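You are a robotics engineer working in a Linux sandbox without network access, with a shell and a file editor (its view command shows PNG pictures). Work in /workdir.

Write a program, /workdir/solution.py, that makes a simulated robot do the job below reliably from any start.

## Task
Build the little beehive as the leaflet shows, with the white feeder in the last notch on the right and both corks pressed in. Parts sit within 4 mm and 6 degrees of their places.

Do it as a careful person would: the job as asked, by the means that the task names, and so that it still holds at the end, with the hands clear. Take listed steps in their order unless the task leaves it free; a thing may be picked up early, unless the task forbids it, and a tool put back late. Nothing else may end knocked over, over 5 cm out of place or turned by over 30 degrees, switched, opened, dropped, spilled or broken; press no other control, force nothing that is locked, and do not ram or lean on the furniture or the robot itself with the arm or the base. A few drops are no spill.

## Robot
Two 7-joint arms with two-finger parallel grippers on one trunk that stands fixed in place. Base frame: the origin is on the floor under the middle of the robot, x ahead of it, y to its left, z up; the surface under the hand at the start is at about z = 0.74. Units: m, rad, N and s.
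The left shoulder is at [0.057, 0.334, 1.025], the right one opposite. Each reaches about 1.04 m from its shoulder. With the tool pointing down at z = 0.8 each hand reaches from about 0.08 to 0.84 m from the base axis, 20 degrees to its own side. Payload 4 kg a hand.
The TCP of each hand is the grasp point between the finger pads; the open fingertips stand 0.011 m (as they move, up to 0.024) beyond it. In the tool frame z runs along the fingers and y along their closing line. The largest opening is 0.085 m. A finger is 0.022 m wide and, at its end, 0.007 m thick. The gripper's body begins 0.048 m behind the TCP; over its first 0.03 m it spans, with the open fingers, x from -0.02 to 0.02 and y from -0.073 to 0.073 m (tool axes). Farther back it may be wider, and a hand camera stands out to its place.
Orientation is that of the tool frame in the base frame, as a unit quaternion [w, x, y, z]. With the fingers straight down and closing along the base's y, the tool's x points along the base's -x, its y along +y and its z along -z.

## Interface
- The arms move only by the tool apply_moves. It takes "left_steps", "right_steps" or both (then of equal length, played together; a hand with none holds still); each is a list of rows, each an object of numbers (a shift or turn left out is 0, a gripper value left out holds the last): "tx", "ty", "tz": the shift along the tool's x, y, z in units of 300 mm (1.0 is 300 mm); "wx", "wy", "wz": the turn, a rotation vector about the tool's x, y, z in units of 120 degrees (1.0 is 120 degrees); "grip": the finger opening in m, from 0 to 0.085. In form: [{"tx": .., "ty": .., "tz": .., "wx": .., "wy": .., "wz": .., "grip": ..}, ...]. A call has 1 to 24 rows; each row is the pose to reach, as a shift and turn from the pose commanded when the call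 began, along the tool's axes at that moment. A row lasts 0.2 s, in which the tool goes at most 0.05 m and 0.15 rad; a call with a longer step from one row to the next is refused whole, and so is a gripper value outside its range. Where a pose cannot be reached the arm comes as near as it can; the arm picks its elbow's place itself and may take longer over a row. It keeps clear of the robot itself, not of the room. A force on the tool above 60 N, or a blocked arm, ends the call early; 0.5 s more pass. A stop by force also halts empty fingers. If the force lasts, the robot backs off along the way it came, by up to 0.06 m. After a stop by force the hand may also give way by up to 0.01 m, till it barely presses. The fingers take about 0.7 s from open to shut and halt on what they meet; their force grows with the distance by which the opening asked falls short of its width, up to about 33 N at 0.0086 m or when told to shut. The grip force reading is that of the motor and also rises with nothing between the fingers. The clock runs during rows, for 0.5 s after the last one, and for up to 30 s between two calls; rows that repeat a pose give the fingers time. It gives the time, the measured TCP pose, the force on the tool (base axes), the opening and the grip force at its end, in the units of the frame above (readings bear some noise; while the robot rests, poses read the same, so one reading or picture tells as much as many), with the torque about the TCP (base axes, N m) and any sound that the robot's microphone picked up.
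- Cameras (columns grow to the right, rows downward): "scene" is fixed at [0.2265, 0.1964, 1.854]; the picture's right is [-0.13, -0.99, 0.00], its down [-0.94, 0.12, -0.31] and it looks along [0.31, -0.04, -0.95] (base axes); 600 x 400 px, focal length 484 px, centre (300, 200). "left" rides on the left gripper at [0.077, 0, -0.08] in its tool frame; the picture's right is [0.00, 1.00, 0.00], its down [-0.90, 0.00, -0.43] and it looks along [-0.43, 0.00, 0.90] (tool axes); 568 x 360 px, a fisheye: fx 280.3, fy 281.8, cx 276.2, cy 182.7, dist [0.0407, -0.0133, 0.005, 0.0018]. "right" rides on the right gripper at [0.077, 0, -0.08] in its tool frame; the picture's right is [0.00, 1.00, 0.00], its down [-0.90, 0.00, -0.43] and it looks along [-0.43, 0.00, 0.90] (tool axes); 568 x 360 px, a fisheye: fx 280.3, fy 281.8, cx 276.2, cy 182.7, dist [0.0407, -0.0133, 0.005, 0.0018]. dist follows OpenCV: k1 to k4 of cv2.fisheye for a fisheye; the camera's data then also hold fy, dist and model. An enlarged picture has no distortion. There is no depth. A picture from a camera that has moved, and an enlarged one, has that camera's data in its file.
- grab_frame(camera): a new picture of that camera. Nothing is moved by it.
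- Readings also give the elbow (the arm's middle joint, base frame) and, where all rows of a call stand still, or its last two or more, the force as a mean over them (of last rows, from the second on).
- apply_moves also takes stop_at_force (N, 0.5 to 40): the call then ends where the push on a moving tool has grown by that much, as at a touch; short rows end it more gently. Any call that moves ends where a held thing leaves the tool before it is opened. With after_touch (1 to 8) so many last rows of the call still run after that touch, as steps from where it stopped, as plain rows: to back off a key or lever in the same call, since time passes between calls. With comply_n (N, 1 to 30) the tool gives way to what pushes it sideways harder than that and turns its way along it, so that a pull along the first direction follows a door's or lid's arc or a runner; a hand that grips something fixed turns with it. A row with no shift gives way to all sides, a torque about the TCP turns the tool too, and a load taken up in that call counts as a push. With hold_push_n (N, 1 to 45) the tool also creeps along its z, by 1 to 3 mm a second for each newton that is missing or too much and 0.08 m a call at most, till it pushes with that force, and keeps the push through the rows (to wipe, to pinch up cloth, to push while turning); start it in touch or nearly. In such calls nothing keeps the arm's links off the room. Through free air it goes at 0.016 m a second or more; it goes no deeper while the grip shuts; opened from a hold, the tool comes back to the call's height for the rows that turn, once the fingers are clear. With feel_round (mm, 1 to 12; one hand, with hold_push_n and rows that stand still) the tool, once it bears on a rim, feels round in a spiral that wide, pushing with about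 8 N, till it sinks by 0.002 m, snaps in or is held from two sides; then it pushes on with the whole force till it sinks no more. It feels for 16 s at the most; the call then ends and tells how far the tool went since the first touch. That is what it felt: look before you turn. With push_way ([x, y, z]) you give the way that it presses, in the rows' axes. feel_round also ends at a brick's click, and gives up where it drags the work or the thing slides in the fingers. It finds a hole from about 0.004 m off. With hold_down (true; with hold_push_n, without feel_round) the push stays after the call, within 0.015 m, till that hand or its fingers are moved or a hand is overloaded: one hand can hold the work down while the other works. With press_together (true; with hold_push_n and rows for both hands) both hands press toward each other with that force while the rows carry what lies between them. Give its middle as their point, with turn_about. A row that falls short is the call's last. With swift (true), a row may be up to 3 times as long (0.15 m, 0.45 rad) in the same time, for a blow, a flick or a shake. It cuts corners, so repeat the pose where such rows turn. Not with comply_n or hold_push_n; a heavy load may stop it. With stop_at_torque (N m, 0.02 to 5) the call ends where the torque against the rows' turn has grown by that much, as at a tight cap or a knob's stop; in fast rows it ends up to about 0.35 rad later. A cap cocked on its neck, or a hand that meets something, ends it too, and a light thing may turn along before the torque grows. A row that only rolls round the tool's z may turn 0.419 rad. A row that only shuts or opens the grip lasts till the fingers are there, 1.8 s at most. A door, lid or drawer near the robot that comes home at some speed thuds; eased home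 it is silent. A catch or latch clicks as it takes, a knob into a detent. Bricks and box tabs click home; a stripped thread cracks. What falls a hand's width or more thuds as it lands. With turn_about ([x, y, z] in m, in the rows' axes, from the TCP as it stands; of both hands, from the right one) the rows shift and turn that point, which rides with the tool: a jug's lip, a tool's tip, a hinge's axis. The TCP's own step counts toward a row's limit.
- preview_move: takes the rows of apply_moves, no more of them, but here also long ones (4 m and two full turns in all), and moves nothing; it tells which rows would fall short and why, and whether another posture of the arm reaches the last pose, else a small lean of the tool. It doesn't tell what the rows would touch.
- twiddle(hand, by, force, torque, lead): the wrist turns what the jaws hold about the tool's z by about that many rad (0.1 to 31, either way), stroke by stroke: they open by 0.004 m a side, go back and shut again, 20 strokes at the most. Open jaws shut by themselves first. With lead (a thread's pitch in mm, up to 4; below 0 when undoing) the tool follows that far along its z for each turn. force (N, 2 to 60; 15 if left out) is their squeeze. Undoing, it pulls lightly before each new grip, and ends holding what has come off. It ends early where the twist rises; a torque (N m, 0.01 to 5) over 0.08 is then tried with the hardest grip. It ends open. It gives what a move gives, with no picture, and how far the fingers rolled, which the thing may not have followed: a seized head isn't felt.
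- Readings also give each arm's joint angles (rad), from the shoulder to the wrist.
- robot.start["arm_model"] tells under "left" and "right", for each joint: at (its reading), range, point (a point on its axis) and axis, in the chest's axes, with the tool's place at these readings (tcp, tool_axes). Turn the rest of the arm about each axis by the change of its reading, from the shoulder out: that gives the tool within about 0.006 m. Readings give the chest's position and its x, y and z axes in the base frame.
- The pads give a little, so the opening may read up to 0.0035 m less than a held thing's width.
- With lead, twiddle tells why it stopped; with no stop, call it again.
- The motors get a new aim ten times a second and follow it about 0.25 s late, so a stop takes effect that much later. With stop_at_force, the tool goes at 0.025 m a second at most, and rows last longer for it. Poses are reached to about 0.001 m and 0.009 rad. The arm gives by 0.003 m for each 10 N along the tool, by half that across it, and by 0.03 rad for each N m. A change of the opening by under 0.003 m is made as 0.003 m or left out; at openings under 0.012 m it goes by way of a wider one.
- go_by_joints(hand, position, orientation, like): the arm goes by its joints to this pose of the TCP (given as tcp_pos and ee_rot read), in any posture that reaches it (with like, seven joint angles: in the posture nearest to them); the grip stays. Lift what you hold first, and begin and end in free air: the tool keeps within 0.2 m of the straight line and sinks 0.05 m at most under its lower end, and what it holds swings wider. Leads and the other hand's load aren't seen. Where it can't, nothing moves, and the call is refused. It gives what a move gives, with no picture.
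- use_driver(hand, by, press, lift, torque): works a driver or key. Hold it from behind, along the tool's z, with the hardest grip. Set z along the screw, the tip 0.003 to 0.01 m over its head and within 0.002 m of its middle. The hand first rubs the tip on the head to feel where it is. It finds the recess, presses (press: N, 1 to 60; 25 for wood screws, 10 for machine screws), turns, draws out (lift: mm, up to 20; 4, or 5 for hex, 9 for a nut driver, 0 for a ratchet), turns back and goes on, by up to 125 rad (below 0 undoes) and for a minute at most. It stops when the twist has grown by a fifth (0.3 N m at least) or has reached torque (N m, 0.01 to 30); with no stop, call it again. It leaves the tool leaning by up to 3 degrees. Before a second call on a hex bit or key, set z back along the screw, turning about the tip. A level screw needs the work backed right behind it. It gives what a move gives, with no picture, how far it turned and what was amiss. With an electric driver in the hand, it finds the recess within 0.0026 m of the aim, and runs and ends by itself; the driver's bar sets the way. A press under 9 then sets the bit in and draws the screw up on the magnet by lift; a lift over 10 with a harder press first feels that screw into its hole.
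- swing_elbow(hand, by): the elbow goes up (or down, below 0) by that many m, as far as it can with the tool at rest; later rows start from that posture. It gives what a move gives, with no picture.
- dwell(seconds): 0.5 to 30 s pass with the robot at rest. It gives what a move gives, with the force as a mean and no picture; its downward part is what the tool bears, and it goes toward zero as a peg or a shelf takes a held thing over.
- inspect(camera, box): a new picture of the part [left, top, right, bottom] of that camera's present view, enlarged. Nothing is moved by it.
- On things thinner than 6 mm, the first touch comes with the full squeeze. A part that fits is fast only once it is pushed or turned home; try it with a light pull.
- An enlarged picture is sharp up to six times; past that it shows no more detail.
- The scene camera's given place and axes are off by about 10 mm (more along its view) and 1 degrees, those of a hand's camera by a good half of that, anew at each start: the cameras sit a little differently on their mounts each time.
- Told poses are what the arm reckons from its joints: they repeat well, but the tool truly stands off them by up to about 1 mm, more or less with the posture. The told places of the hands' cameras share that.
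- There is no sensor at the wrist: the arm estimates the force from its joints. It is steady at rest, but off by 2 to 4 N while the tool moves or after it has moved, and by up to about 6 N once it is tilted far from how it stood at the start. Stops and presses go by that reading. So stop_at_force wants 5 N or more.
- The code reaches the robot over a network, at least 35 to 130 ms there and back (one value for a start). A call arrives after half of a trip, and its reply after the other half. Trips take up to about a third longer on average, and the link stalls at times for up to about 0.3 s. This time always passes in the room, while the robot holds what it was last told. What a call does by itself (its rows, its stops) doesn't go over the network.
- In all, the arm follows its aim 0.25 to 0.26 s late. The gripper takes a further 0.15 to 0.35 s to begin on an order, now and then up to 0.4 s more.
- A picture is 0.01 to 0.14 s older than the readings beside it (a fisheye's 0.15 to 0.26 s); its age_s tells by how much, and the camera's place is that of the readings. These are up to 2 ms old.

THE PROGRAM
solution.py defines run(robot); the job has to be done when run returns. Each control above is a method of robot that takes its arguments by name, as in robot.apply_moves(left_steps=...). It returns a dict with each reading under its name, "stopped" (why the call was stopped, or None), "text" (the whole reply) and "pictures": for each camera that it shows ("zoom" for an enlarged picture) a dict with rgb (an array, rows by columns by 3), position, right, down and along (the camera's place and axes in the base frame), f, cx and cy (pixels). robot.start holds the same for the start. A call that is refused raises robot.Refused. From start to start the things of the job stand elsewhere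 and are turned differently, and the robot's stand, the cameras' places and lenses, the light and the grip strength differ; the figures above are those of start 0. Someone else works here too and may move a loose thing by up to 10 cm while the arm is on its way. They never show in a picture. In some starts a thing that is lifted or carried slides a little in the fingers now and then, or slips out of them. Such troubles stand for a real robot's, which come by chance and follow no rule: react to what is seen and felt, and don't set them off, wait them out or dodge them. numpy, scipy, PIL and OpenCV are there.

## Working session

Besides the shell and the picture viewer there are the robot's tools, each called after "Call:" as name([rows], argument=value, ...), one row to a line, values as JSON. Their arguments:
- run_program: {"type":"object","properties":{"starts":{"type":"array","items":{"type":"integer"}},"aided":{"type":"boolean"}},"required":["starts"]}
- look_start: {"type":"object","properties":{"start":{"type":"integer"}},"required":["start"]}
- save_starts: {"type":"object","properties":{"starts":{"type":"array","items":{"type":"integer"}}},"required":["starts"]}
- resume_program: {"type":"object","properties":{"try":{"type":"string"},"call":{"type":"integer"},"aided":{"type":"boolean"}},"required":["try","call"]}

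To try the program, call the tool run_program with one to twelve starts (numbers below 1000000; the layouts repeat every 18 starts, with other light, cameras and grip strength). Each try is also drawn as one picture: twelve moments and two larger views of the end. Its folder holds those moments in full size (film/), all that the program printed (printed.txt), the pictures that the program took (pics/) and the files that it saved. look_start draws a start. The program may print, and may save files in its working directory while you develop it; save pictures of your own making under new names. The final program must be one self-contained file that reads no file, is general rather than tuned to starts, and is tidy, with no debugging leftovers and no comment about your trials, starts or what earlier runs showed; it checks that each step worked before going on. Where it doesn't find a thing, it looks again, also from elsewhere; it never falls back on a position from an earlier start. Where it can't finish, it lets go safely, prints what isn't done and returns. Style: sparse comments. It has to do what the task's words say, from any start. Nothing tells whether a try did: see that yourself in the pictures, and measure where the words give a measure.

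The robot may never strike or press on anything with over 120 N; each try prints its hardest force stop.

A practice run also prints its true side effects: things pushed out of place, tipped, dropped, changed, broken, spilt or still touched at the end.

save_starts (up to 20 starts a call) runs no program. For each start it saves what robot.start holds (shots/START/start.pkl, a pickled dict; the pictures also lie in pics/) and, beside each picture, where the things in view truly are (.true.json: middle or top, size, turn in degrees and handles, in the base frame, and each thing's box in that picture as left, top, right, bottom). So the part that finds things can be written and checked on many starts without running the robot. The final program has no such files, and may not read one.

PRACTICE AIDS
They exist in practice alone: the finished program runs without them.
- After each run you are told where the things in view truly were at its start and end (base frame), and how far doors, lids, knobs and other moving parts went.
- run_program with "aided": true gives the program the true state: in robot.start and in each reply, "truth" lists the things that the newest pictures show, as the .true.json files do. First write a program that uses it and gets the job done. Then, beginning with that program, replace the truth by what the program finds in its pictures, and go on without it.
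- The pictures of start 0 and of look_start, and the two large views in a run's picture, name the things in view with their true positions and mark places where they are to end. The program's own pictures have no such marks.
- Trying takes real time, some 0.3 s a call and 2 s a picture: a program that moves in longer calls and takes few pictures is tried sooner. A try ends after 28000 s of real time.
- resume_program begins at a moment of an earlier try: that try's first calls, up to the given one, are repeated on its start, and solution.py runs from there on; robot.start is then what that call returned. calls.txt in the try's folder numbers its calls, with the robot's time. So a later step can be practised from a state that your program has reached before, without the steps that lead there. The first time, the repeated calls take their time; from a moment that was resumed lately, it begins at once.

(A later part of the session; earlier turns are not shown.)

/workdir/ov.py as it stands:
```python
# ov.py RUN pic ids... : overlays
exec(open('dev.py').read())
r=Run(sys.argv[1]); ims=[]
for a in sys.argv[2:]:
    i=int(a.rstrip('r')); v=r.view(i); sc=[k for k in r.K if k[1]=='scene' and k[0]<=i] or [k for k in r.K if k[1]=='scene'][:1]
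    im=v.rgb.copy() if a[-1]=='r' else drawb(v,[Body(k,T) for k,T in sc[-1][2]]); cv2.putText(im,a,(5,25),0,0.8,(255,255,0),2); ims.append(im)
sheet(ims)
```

View /workdir/v/m.png

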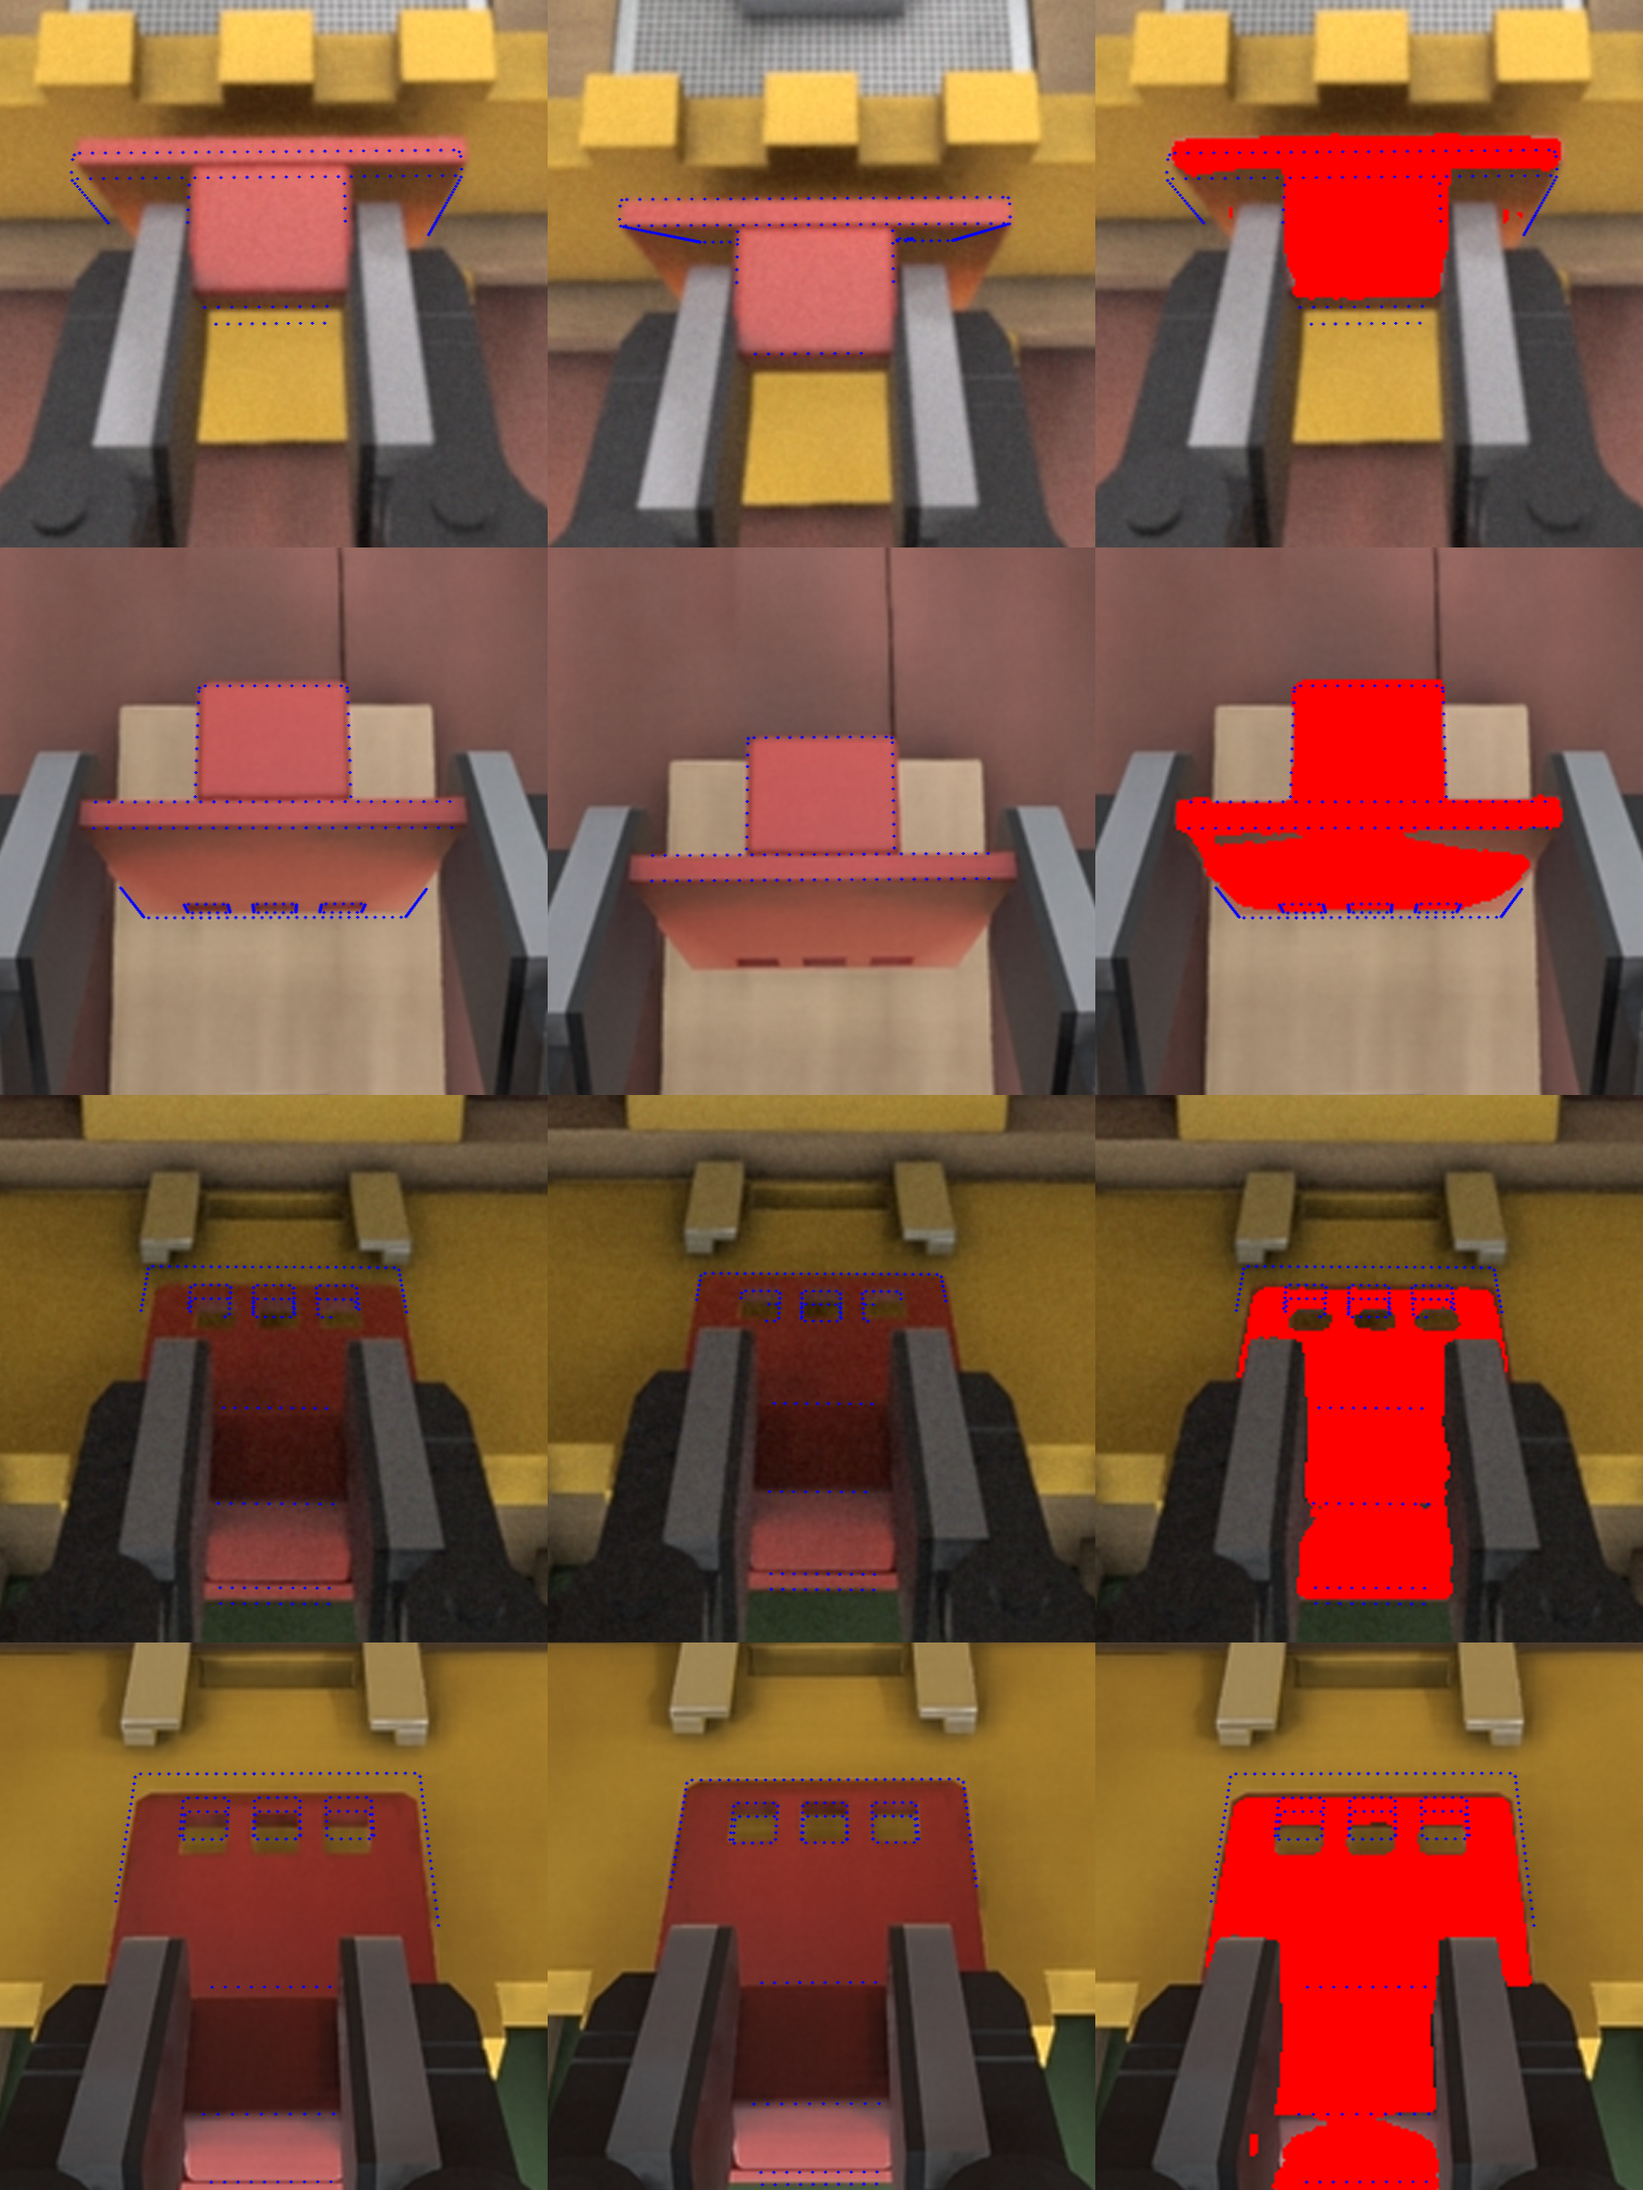

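```bash
cd /workdir && for s in 0 10 16; do grep -B4 -A3 'TROUBLE a part slipped' runs/018_start$s/log.txt | cut -c1-170; echo; done; ls runs/018_start10 runs/018_start10/film | head -30; grep -n "left the tool" -r runs/018_start10/calls.txt | cut -c1-600
```

```text
   #530 904s/1368 r move stop_at_f=7.0 [ 468.7 -251.6  877.6] F [ 1.3  0.1 -2.7] o 0.028
   #531 906s/1369 r move stop_at_f=7.0 [ 465.5 -251.4  865.8] F [ 1.2  0.5 -2. ] o 0.028
   #532 907s/1370 r grip 0.000 [ 465.6 -251.4  865.9] F [ 1.2  0.5 -2. ] o 0.012
   #533 910s/1373 r move stop_at_f=12 [ 465.8 -251.3  927.7] F [ 0.7 -0.5 -0.8] o 0.0 STOP stopped in row 13 (right hand): the held thing left the tool
TROUBLE a part slipped out
   #534 911s/1374 r grip 0.028 [ 465.9 -251.3  927.8] F [ 0.6 -0.3 -0.9] o 0.028
   #535 913s/1376 r grip 0.085 [ 465.9 -251.3  927.8] F [ 0.7 -0.4 -1. ] o 0.0852
   #536 916s/1378 r jgo [ 263.  -264.9 1098.7] F [ 1.  -0.5 -1.7] o 0.0852 q [ 0.29 -0.52 -0.    2.09 -0.01  1.21  0.02]

   #596 1041s/1417 r move stop_at_f=7.0 [ 454.3 -378.6  875.9] F [0.2 0.3 1. ] o 0.0363
   #597 1043s/1418 r move stop_at_f=7.0 [ 454.7 -378.6  864.1] F [ 0.1  1.7 -0.5] o 0.0363
   #598 1044s/1418 r grip 0.000 [ 454.7 -378.6  864.2] F [ 0.1  1.7 -0.3] o 0.0121
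   #599 1046s/1420 r move stop_at_f=12 [ 454.8 -378.9  894.2] F [-0.4  1.  -0.3] o 0.0 STOP stopped in row 7 (right hand): the held thing left the tool;
TROUBLE a part slipped out
   #600 1048s/1420 r grip 0.036 [ 454.7 -378.9  893.9] F [-0.3  2.1 -0.4] o 0.036
   #601 1049s/1421 r move stop_at_f=10 [ 455.  -378.7  924. ] F [0.3 0.8 0.5] o 0.036
   #602 1050s/1422 r move [ 454.7 -378.8  984.2] F [0.6 1.4 0.4] o 0.036
--
   #687 1186s/1581 r move stop_at_f=7.0 [389.7 163.4 788.4] F [ 0.   0.7 -0.5] o 0.0536
   #688 1188s/1582 r move stop_at_f=7.0 [392.1 164.  778. ] F [ 0.3  1.7 -0.4] o 0.0539
   #689 1189s/1583 r grip 0.000 [392.  163.6 777.4] F [-0.2  0.9 -2.1] o 0.0301
   #690 1191s/1585 r move stop_at_f=12 [391.7 163.9 805.7] F [-1.1  1.7 -1.4] o 0.0 STOP stopped in row 6 (right hand): the held thing left the tool;
TROUBLE a part slipped out
   #691 1192s/1586 r grip 0.054 [391.6 163.9 805.8] F [-1.   1.8 -1.4] o 0.0539
   #692 1194s/1587 r move stop_at_f=10 [383.9 164.3 834.9] F [-0.3  1.  -1. ] o 0.0539
   #693 1196s/1588 r move [367.8 166.9 893.3] F [-0.7  1.9 -1.3] o 0.0539

   #549 933s/1322 l move stop_at_f=7.0 [ 406.6 -202.   875.8] F [0.2 2.3 2.2] o 0.0277
   #550 935s/1323 l move stop_at_f=7.0 [ 406.9 -202.6  862.9] F [0.4 0.  0.7] o 0.0277
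   #551 936s/1324 l grip 0.000 [ 407.  -202.6  863.9] F [ 0.6 -0.2 -0.1] o 0.012
   #552 938s/1326 l move stop_at_f=12 [ 407.1 -202.7  898. ] F [-0.3 -0.2 -0.5] o 0.0 STOP stopped in row 8 (left hand): the held thing left the tool; 
TROUBLE a part slipped out
   #553 939s/1327 l grip 0.028 [ 407.1 -202.7  897.9] F [-1.3  0.4 -1.2] o 0.028
   #554 941s/1328 l move stop_at_f=10 [ 407.4 -202.4  928.2] F [-0.4  1.  -1.3] o 0.028
   #555 942s/1329 l move [ 407.7 -202.4  988.3] F [ 0.7  0.5 -1.5] o 0.028
--
   #726 1276s/1722 l move stop_at_f=7.0 [ 395.6 -282.6  876.6] F [ 0.1 -1.5  1.4] o 0.028
   #727 1279s/1724 l move stop_at_f=7.0 [ 398.6 -282.7  865. ] F [-2.   1.1  0.5] o 0.028
   #728 1280s/1725 l grip 0.000 [ 398.6 -282.6  864.9] F [-2.2  1.4  0.6] o 0.012
   #729 1282s/1727 l move stop_at_f=12 [ 398.8 -282.6  887.9] F [-1.3 -0.8  0.6] o 0.0 STOP stopped in row 5 (left hand): the held thing left the tool; 
TROUBLE a part slipped out
   #730 1283s/1728 l grip 0.028 [ 398.8 -282.6  887.8] F [-0.7 -0.9  1.5] o 0.028
   #731 1285s/1729 l move stop_at_f=10 [ 390.6 -281.9  917.3] F [ 1.6  0.9 -1.5] o 0.028
   #732 1286s/1730 l move [ 375.9 -280.9  975.1] F [-0.2  0.1 -2.2] o 0.028

runs/018_start10:
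calls.txt
film
film.png
keep.pkl
log.txt
pics
printed.txt
solution.py

runs/018_start10/film:
00_0s.png
01_56s.png
02_94s.png
03_182s.png
04_285s.png
05_409s.png
06_640s.png
07_831s.png
08_1026s.png
09_1267s.png
10_1483s.png
11_1754s.png
```

```bash
cd /workdir && awk '/pic 207/,/pic 250/' runs/018_start10/log.txt | grep -v -E ' (jgo|move) ' | cut -c1-150; timeout 100 python3 ov.py 018_start10 208 209 210 221 222 228 229 235 237 243 244 245 246 249 250
```

```text
   #679 pic 207
SITS roof 1.5 0.91 1159.7 [-0.3 -0.8 -1.3] [0.2 0.  0.2]
JOB cork [0.397 0.163 0.751] to roof right 2.2 0.03 [15. 15.]
   #682 pic 208
spot cork 0.78 [0.1 0.3 0.1] [0. 0. 0.]
   #683 1180s/1575 r grip 0.054 [369.1 165.2 864.2] F [ 0.3  1.5 -1.7] o 0.0539
   #685 pic 209
spot cork 0.73 [-0.3 -0.2  0.1] [ 0.  0. -0.]
   #689 1189s/1583 r grip 0.000 [392.  163.6 777.4] F [-0.2  0.9 -2.1] o 0.0301
TROUBLE a part slipped out
   #691 1192s/1586 r grip 0.054 [391.6 163.9 805.8] F [-1.   1.8 -1.4] o 0.0539
   #694 1197s/1589 r grip 0.085 [367.7 166.  892.8] F [-0.8  1.3 -2.7] o 0.0853
   #701 pic 210
   #703 pic 211
   #705 pic 212
   #707 pic 213
search cork [0.39, 0.63, 0.2, 0.58]
recount []
JOB cork [ 0.396 -0.076  0.751] to roof left 2.2 0.03 [15. 15.]
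   #710 pic 214
spot cork 0.73 [-0.1  0.9  0.3] [ 0.  -0.1  0. ]
   #711 1241s/1637 l grip 0.054 [418.9 -60.2 864.1] F [-0.3 -0.3  2.1] o 0.0542
   #713 pic 215
spot cork 0.79 [0.5 0.1 0.1] [-0.  0.  0.]
   #717 1251s/1647 l grip 0.000 [399.8 -72.4 777.8] F [ 0.5 -0.2  3.5] o 0.0301
   #722 pic 216
   host 0.91 [-0.6  0.8 -1.6] [-0.2  0.   0.1]
   held 0.71 [-0.6  0.2 -0.1] [-0.1 -0.1 -0. ] off [ 0.3 -1.1 40.4] [ 0.1  0.  -0.2]
   #724 pic 217
   host 0.91 [ 0.1 -0.2  0.4] [ 0. -0.  0.]
   held 0.72 [ 0.  -0.2  0.3] [ 0.1  0.1 -0. ] off [-0.2  0.1 16.5] [ 0.2  0.2 -0.1]
   #726 pic 218
   host 0.88 [ 0.3  0.1 -0.1] [-0. -0.  0.]
   held 0.72 [ 0.2 -0.1 -0. ] [-0. -0. -0.] off [-0.1 -0.  11. ] [-0.3 -0.1 -0.2]
   down 1.95450494048377
   #728 pic 219
   host 0.9 [-0.2  0.1  0.1] [-0.  0.  0.]
   held 0.72 [ 0.   0.  -0.1] [0. 0. 0.] off [ 0.8 -0.   1.8] [-0.2 -0.1 -0.2]
   #729 1269s/1679 l grip 0.054 [578.6 109.5 926.3] F [-0.1 -0.2  3.8] o 0.0542
   #732 1273s/1681 l grip 0.085 [ 566.   129.  1012.9] F [ 2.1 -1.7  2.4] o 0.0853
   #733 pic 220
SITS cork 1.2 0.76 1273.0 [ 0.5 -0.2  1.1] [0. 0. 0.]
JOB cork [0.401 0.146 0.75 ] to roof right 2.2 0.03 [15. 15.]
   #740 pic 221
spot cork 0.55 [0.6 0.3 0. ] [-0.  0. -0.]
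   #741 1294s/1702 r grip 0.054 [373.  145.6 863.7] F [-0.3  0.  -0.9] o 0.0539
   #743 pic 222
spot cork 0.52 [-3.3  1.5 -1.3] [  1.7   9.4 -29.7]
TROUBLE the cork lies otherwise than it seemed
   #744 1298s/1707 r grip 0.054 [386.3 145.9 815.1] F [ 0.8  0.5 -1.3] o 0.0539
   #745 1300s/1708 r grip 0.085 [386.3 145.9 815.1] F [ 0.7  0.6 -1.3] o 0.0853
   #752 pic 223
   #754 pic 224
   #756 pic 225
   #758 pic 226
   #760 pic 227
search cork [0.62, 0.64, 0.55]
recount []
JOB cork [0.4   0.146 0.751] to roof right 2.2 0.03 [15. 15.]
   #766 pic 228
spot cork 0.5 [ 0.6  2.5 -0. ] [0.  0.  0.6]
   #767 1350s/1761 r grip 0.054 [410.3 118.7 863.6] F [-0.7  0.5  0.4] o 0.0539
   #769 pic 229
spot cork 0.36 [-0.5  1.  -0. ] [ 0.  -0.  -2.6]
TROUBLE the cork is not where it was
   #770 1354s/1765 r grip 0.054 [406.3 133.8 814.7] F [ 0.4 -0.9  0.7] o 0.0539
   #773 1359s/1768 r grip 0.085 [414.6 112.1 901.8] F [ 0.8 -0.3 -0.6] o 0.0853
   #780 pic 230
   #782 pic 231
   #784 pic 232
   #786 pic 233
   #788 pic 234
search cork [0.65, 0.65, 0.61]
recount []
JOB cork [0.4   0.146 0.75 ] to roof right 2.2 0.03 [15. 15.]
   #794 pic 235
spot cork 0.55 [-1.6 10.   6.2] [28.   4.6 13.5]
JOB cork [0.4   0.151 0.755] to roof right 2.2 0.03 [14. 15.]
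   #798 pic 236
spot cork 0.69 [-1.9 -5.8  0. ] [ 0.   0.  19.7]
   #799 1421s/1836 r grip 0.054 [402.5 120.  867.6] F [-0.1 -1.2 -1.4] o 0.0539
   #801 pic 237
spot cork 0.63 [ 2.7 -0.2 -0.1] [-0.  -0.  -4.2]
   #805 1430s/1844 r grip 0.000 [409.8 138.8 790.3] F [ 1.3 -1.9 13.5] o 0.0
TROUBLE the fingers did not close on the cork
   #807 1432s/1846 r grip 0.054 [409.7 138.8 790.7] F [ 0.2 -0.6  0.4] o 0.0539
   #810 1437s/1849 r grip 0.085 [416.  116.9 877.4] F [ 0.  -0.3  0.3] o 0.0849
   #816 pic 238
   #818 pic 239
   #820 pic 240
   #822 pic 241
   #824 pic 242
search cork [0.37, 0.66, 0.66]
recount []
JOB cork [0.388 0.152 0.75 ] to roof right 2.2 0.03 [15. 15.]
   #831 pic 243
spot cork 0.51 [ 2.8  2.4 -0. ] [ 0.  -0.  17.7]
   #832 1483s/1895 r grip 0.054 [370.8 129.  863.5] F [-0.3  0.5 -1.3] o 0.0539
   #834 pic 244
spot cork 0.4 [ 0.2  0.3 -0. ] [-0.  0.  0.]
   #838 1493s/1904 r grip 0.000 [389.4 150.3 776. ] F [-0.2 -0.5 -0.1] o 0.0316
   #843 pic 245
SLID cork [-20.    0.   34.7] [-0.  12.1 -0. ]
   host 0.84 [-0.2  0.  -1.3] [-0.3  0.1  0. ]
   held 0.39 [ -2.1  -1.1 -37. ] [  6.2 -10.4  -0. ] off [-1.4 -1.6  2.7] [  6.5 -10.6   0.1]
   #845 pic 246
   host 0.71 [-0.2 -0.2 -0.1] [ 0.  -0.1 -0. ]
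   held 0.33 [ 0.1 -0.1  0.1] [-0.  0.  0.] off [ 0.2  0.  16.4] [-0.2  0.1  0.1]
   #847 pic 247
   host 0.72 [0.  0.2 0.1] [ 0.  0. -0.]
   held 0.38 [ 0.1  0.1 -0.1] [ 0. -0. -0.] off [ 0.4  0.  11.3] [-0.1  0.   0. ]
   down -3.015282311629397
   #849 pic 248
   host 0.73 [-0.1 -0.1  0.1] [-0.  0.  0.]
   held 0.4 [ 0.1 -0.1 -0. ] [ 0.  -0.1  0. ] off [ 0.2  0.2 -3.2] [-0.1 -0.1  0. ]
   #850 1509s/1928 r grip 0.040 [661.4 -26.6 955.8] F [ 0.7  0.4 -1.3] o 0.04
   #853 1513s/1931 r grip 0.085 [ 657.   -29.1 1045.4] F [ 0.6  0.2 -0.8] o 0.0853
   #854 pic 249
SITS cork 0.5 0.35 1513.0 [0.4 0.2 0.3] [-0.  0. -0.]
TROUBLE the cork is not seen in its place
   #855 1515s/1933 r grip 0.054 [ 657.   -29.1 1045.4] F [ 0.6  0.2 -0.7] o 0.0542
   #856 1516s/1934 r grip 0.085 [ 657.   -29.1 1045.4] F [ 0.6  0.2 -0.8] o 0.0853
   #861 pic 250
```

View /workdir/v/m.png

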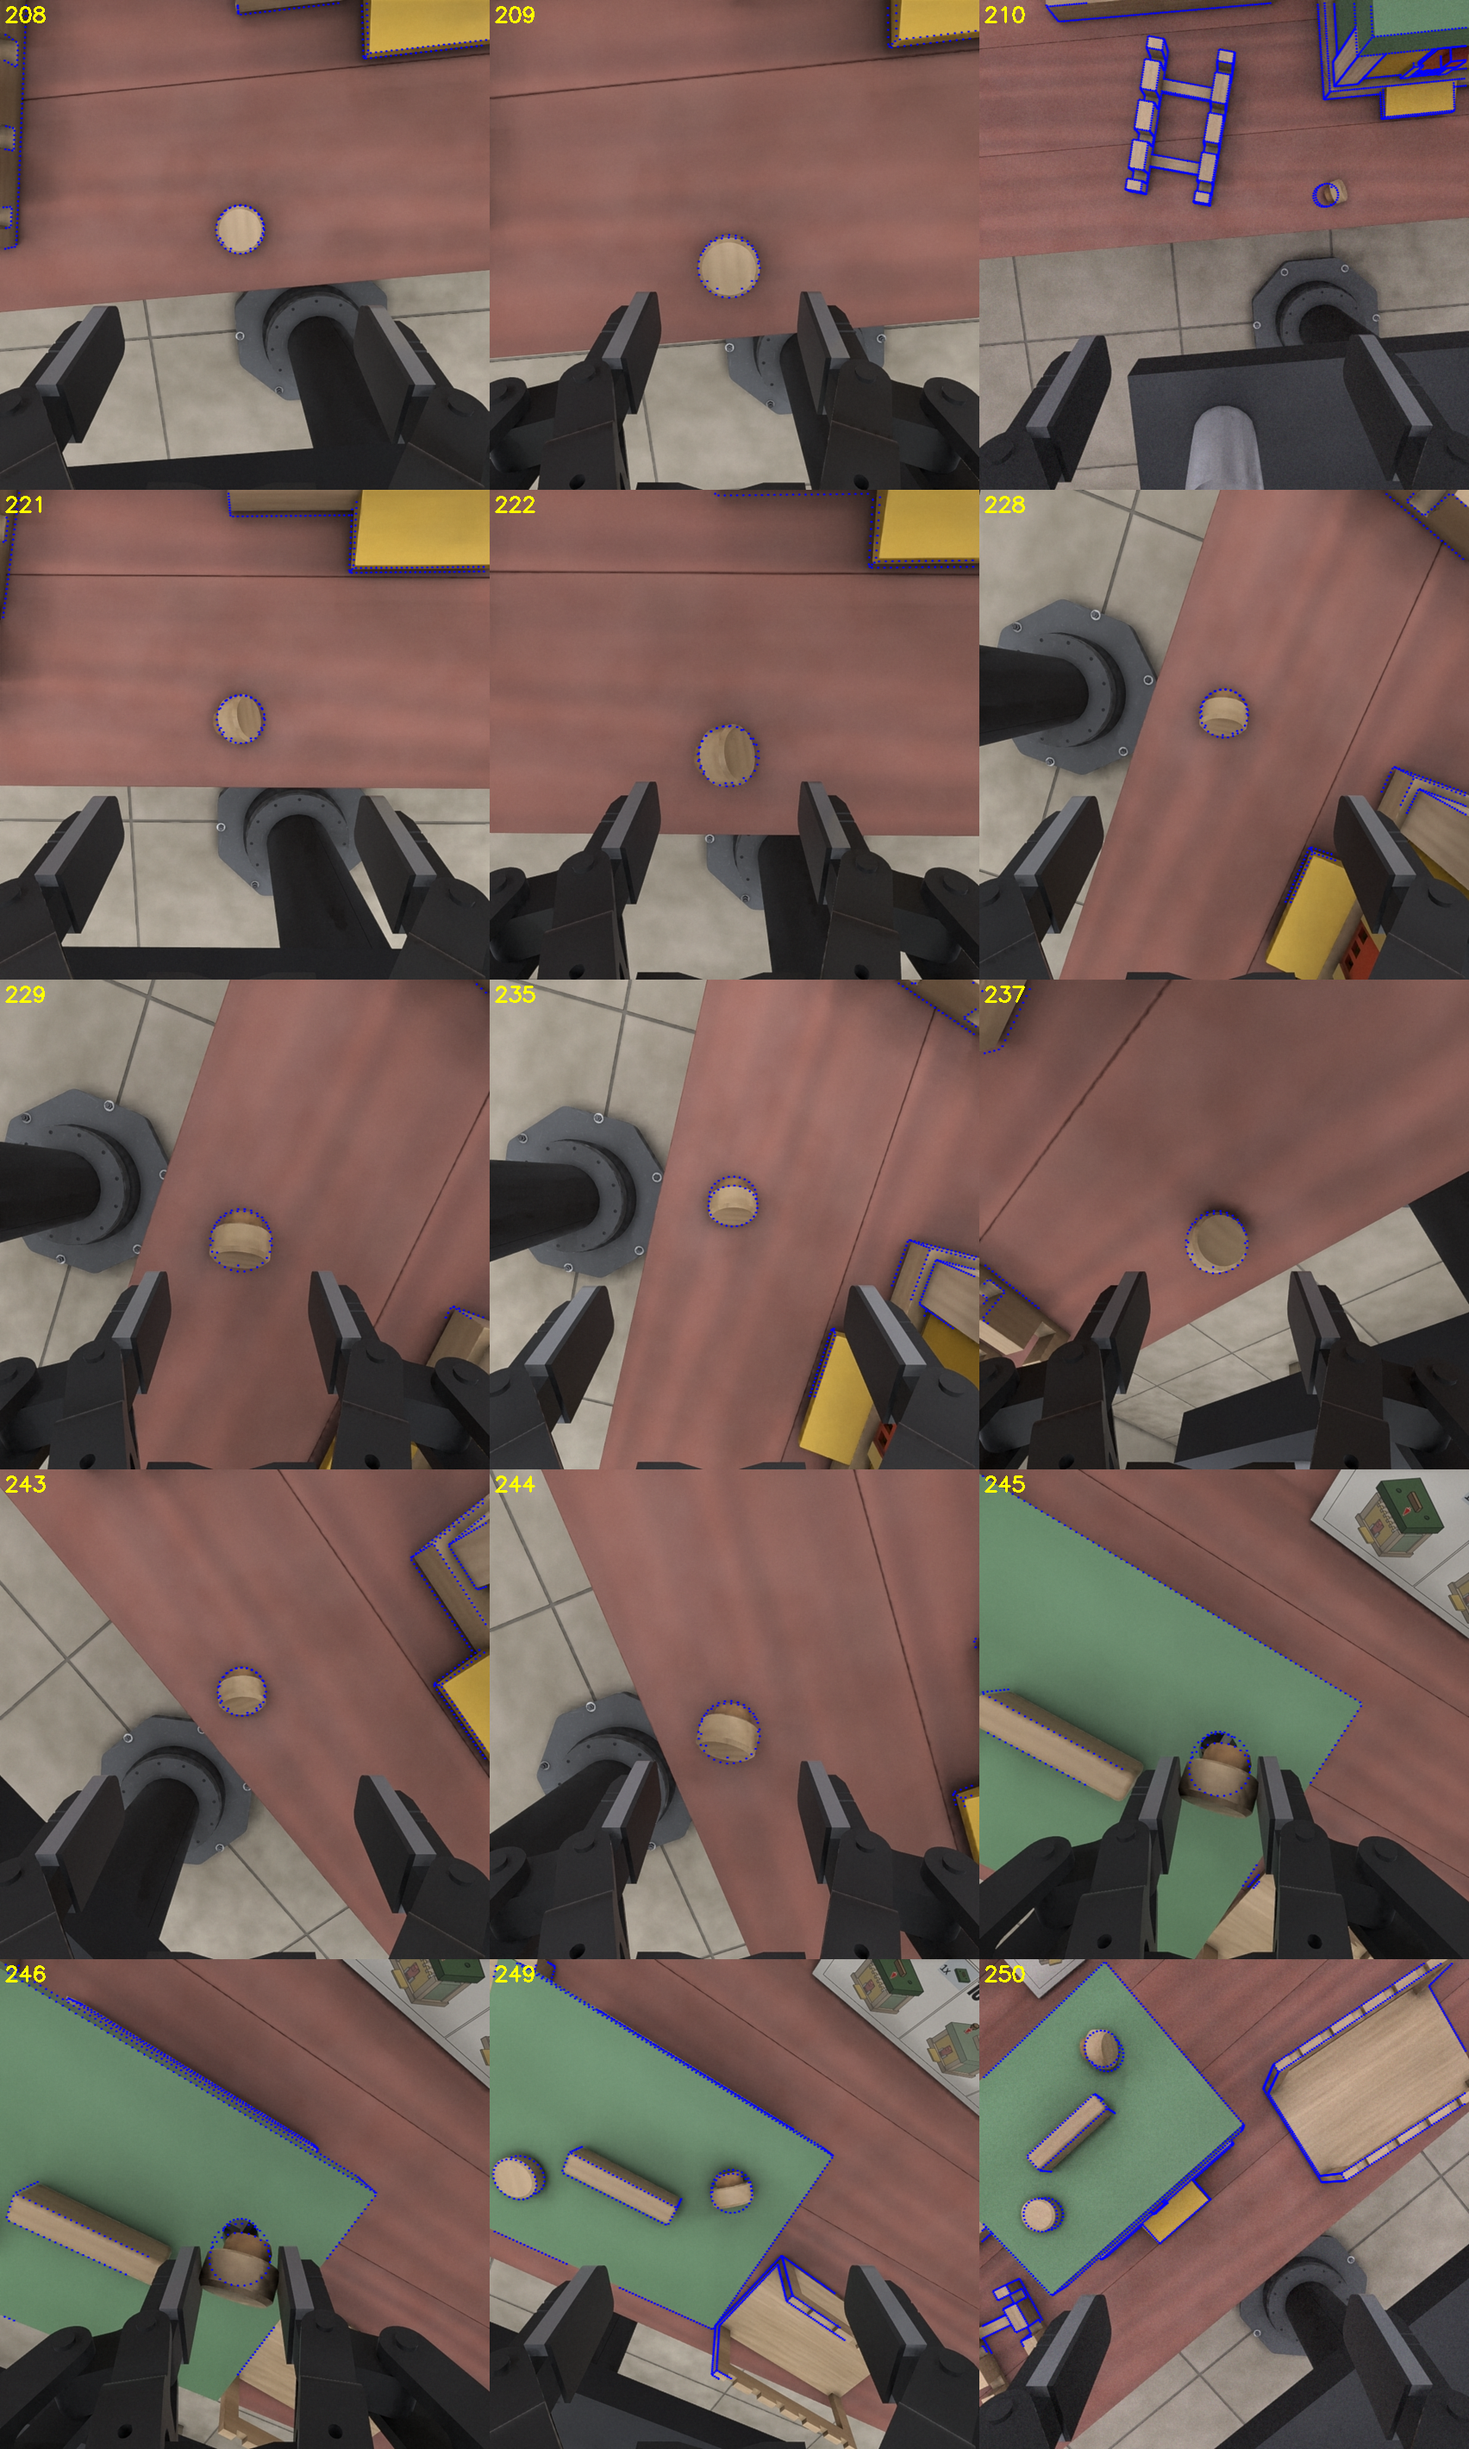

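```bash
cd /workdir && awk '/pic 194/,/pic 268/' runs/018_start16/log.txt | grep -v -E ' (jgo|move|grip) |pic' | cut -c1-150; timeout 100 python3 ov.py 018_start16 195 197 201 203 204 205 209r 232 234r 238r 262 264; grep -l "slipped" runs/*/log.txt; grep -h -B22 "slipped" runs/01[2-7]*/log.txt | grep -E "JOB|slipped|left the" | cut -c1-150
```

```text
search feeder [0.74]
recount []
JOB frame [ 0.405 -0.242  0.804] to floor left 4.0 0.011800000000000001 [15. 15.]
spot frame 0.93 [-0.4 -0.7  0.7] [ 0.1 -0.  -0. ]
spot frame 0.89 [0.1 0.  0. ] [-0.   0.1  0. ]
   host 0.7 [-0.5 -0.2  0.1] [-0.  -0.1 -0. ]
   held 0.8 [ 0.  -0.4 -0.2] [-0.   0.1 -0. ] off [  1.   -0.1 124.9] [ 0.2  0.2 -0.1]
   host 0.75 [ 0.1 -0.3  0.2] [ 0. -0.  0.]
   held 0.82 [ 0.1 -0.3  0.3] [-0.  -0.2 -0.1] off [-0.1  0.4 37.4] [ 0.  -0.1 -0.1]
   host 0.75 [-0.   0.  -0.3] [-0.   0.   0.1]
   held 0.83 [-0.4  0.1 -0.5] [-0.   0.   0.1] off [ 0.4 -0.4 22.1] [-0.1 -0.3 -0.2]
   host 0.75 [0.3 0.  0.1] [-0.1  0.   0. ]
   held 0.83 [ 0.3 -0.2  0.3] [-0.  -0.1 -0. ] off [-0.2 -0.4 12.8] [ 0.1 -0.3 -0.2]
   down 0.27979126415089706
   host 0.77 [ 0.1 -0.   0.1] [0.1 0.1 0. ]
   held 0.81 [-0.2  0.2  0.3] [ 0.   0.1 -0. ] off [ 0.2 -0.5  0.5] [-0.4  0.   0.2]
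SITS frame 0.7 0.4 1108.7 [-0.6  0.4  0.2] [ 0.1 -0.  -0.6]
TROUBLE the frame is not seen in its place
search frame [0.25, 0.25]
search frame [0.3, 0.3]
recount ['frame']
search frame [0.28, 0.28]
search frame [0.28, 0.28]
recount ['frame']
search frame [0.28, 0.28]
search frame [0.27, 0.27]
recount ['frame']
search frame []
search frame [0.23, 0.23]
recount ['frame']
search frame [0.23, 0.23]
search frame [0.23, 0.23]
recount ['frame']
JOB frame [ 0.402 -0.283  0.803] to floor left 4.1 0.011800000000000001 [15. 15.]
spot frame 0.89 [0.2 0.5 0.8] [-0.3  0.1 -0. ]
spot frame 0.86 [0.2 0.1 0.1] [0.1 0.  0. ]
TROUBLE a part slipped out
search frame [0.78]
search frame []
recount ['frame']
search frame [0.33]
search frame [0.29]
recount ['frame']
search frame [0.27]
search frame [0.29]
recount ['frame']
search frame []
search frame [0.24]
recount ['frame']
search frame [0.26]
search frame [0.24]
recount ['frame']
JOB frame [ 0.402 -0.284  0.803] to floor left 4.1 0.011800000000000001 [15. 15.]
spot frame 0.87 [-0.   0.4  1. ] [-0.2  0.1 -0. ]
spot frame 0.89 [ 0. -0.  0.] [ 0.1  0.  -0. ]
   host 0.54 [-3.6 -0.3  2. ] [-0.1 -0.3 -0.1]
   held 0.77 [-0.7 -0.6 -0.8] [ 0.   1.2 -0.1] off [ 11.3  -1.2 138.6] [-0.3 -0.7  0.3]
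SLID frame [-7.9  0.8 -0.7] [ 0.  27.8  0.1]
   host 0.43 [ 3.3 -0.3 -1. ] [ 0.   0.2 -0.3]
   held 0.7 [ 6.  -0.6  4.7] [ -1.7 -29.   -0.3] off [ -5.5  -0.2 117.6] [ -1.4 -27.7  -0.1]
SLID frame [-4.4  0.1  4. ] [ 0.1 15.7 -0. ]
   host 0.56 [ 0.2  0.1 -0.4] [-0.   0.3  0.2]
   held 0.77 [ 2.6 -0.2 -0.7] [ -0.9 -15.7  -0. ] off [  2.1  -0.9 123.3] [ -0.9 -16.   -0.2]
   host 0.54 [-0.1  0.3 -0.3] [-0.1  0.1  0. ]
   held 0.71 [-0.2  0.5  0. ] [-0.2 -0.9  0.2] off [  1.   -0.2 123.7] [ -0.9 -14.8  -0.1]
RETRY frame 0.1224589483814551
runs/018_start0/log.txt
runs/018_start10/log.txt
runs/018_start16/log.txt
```

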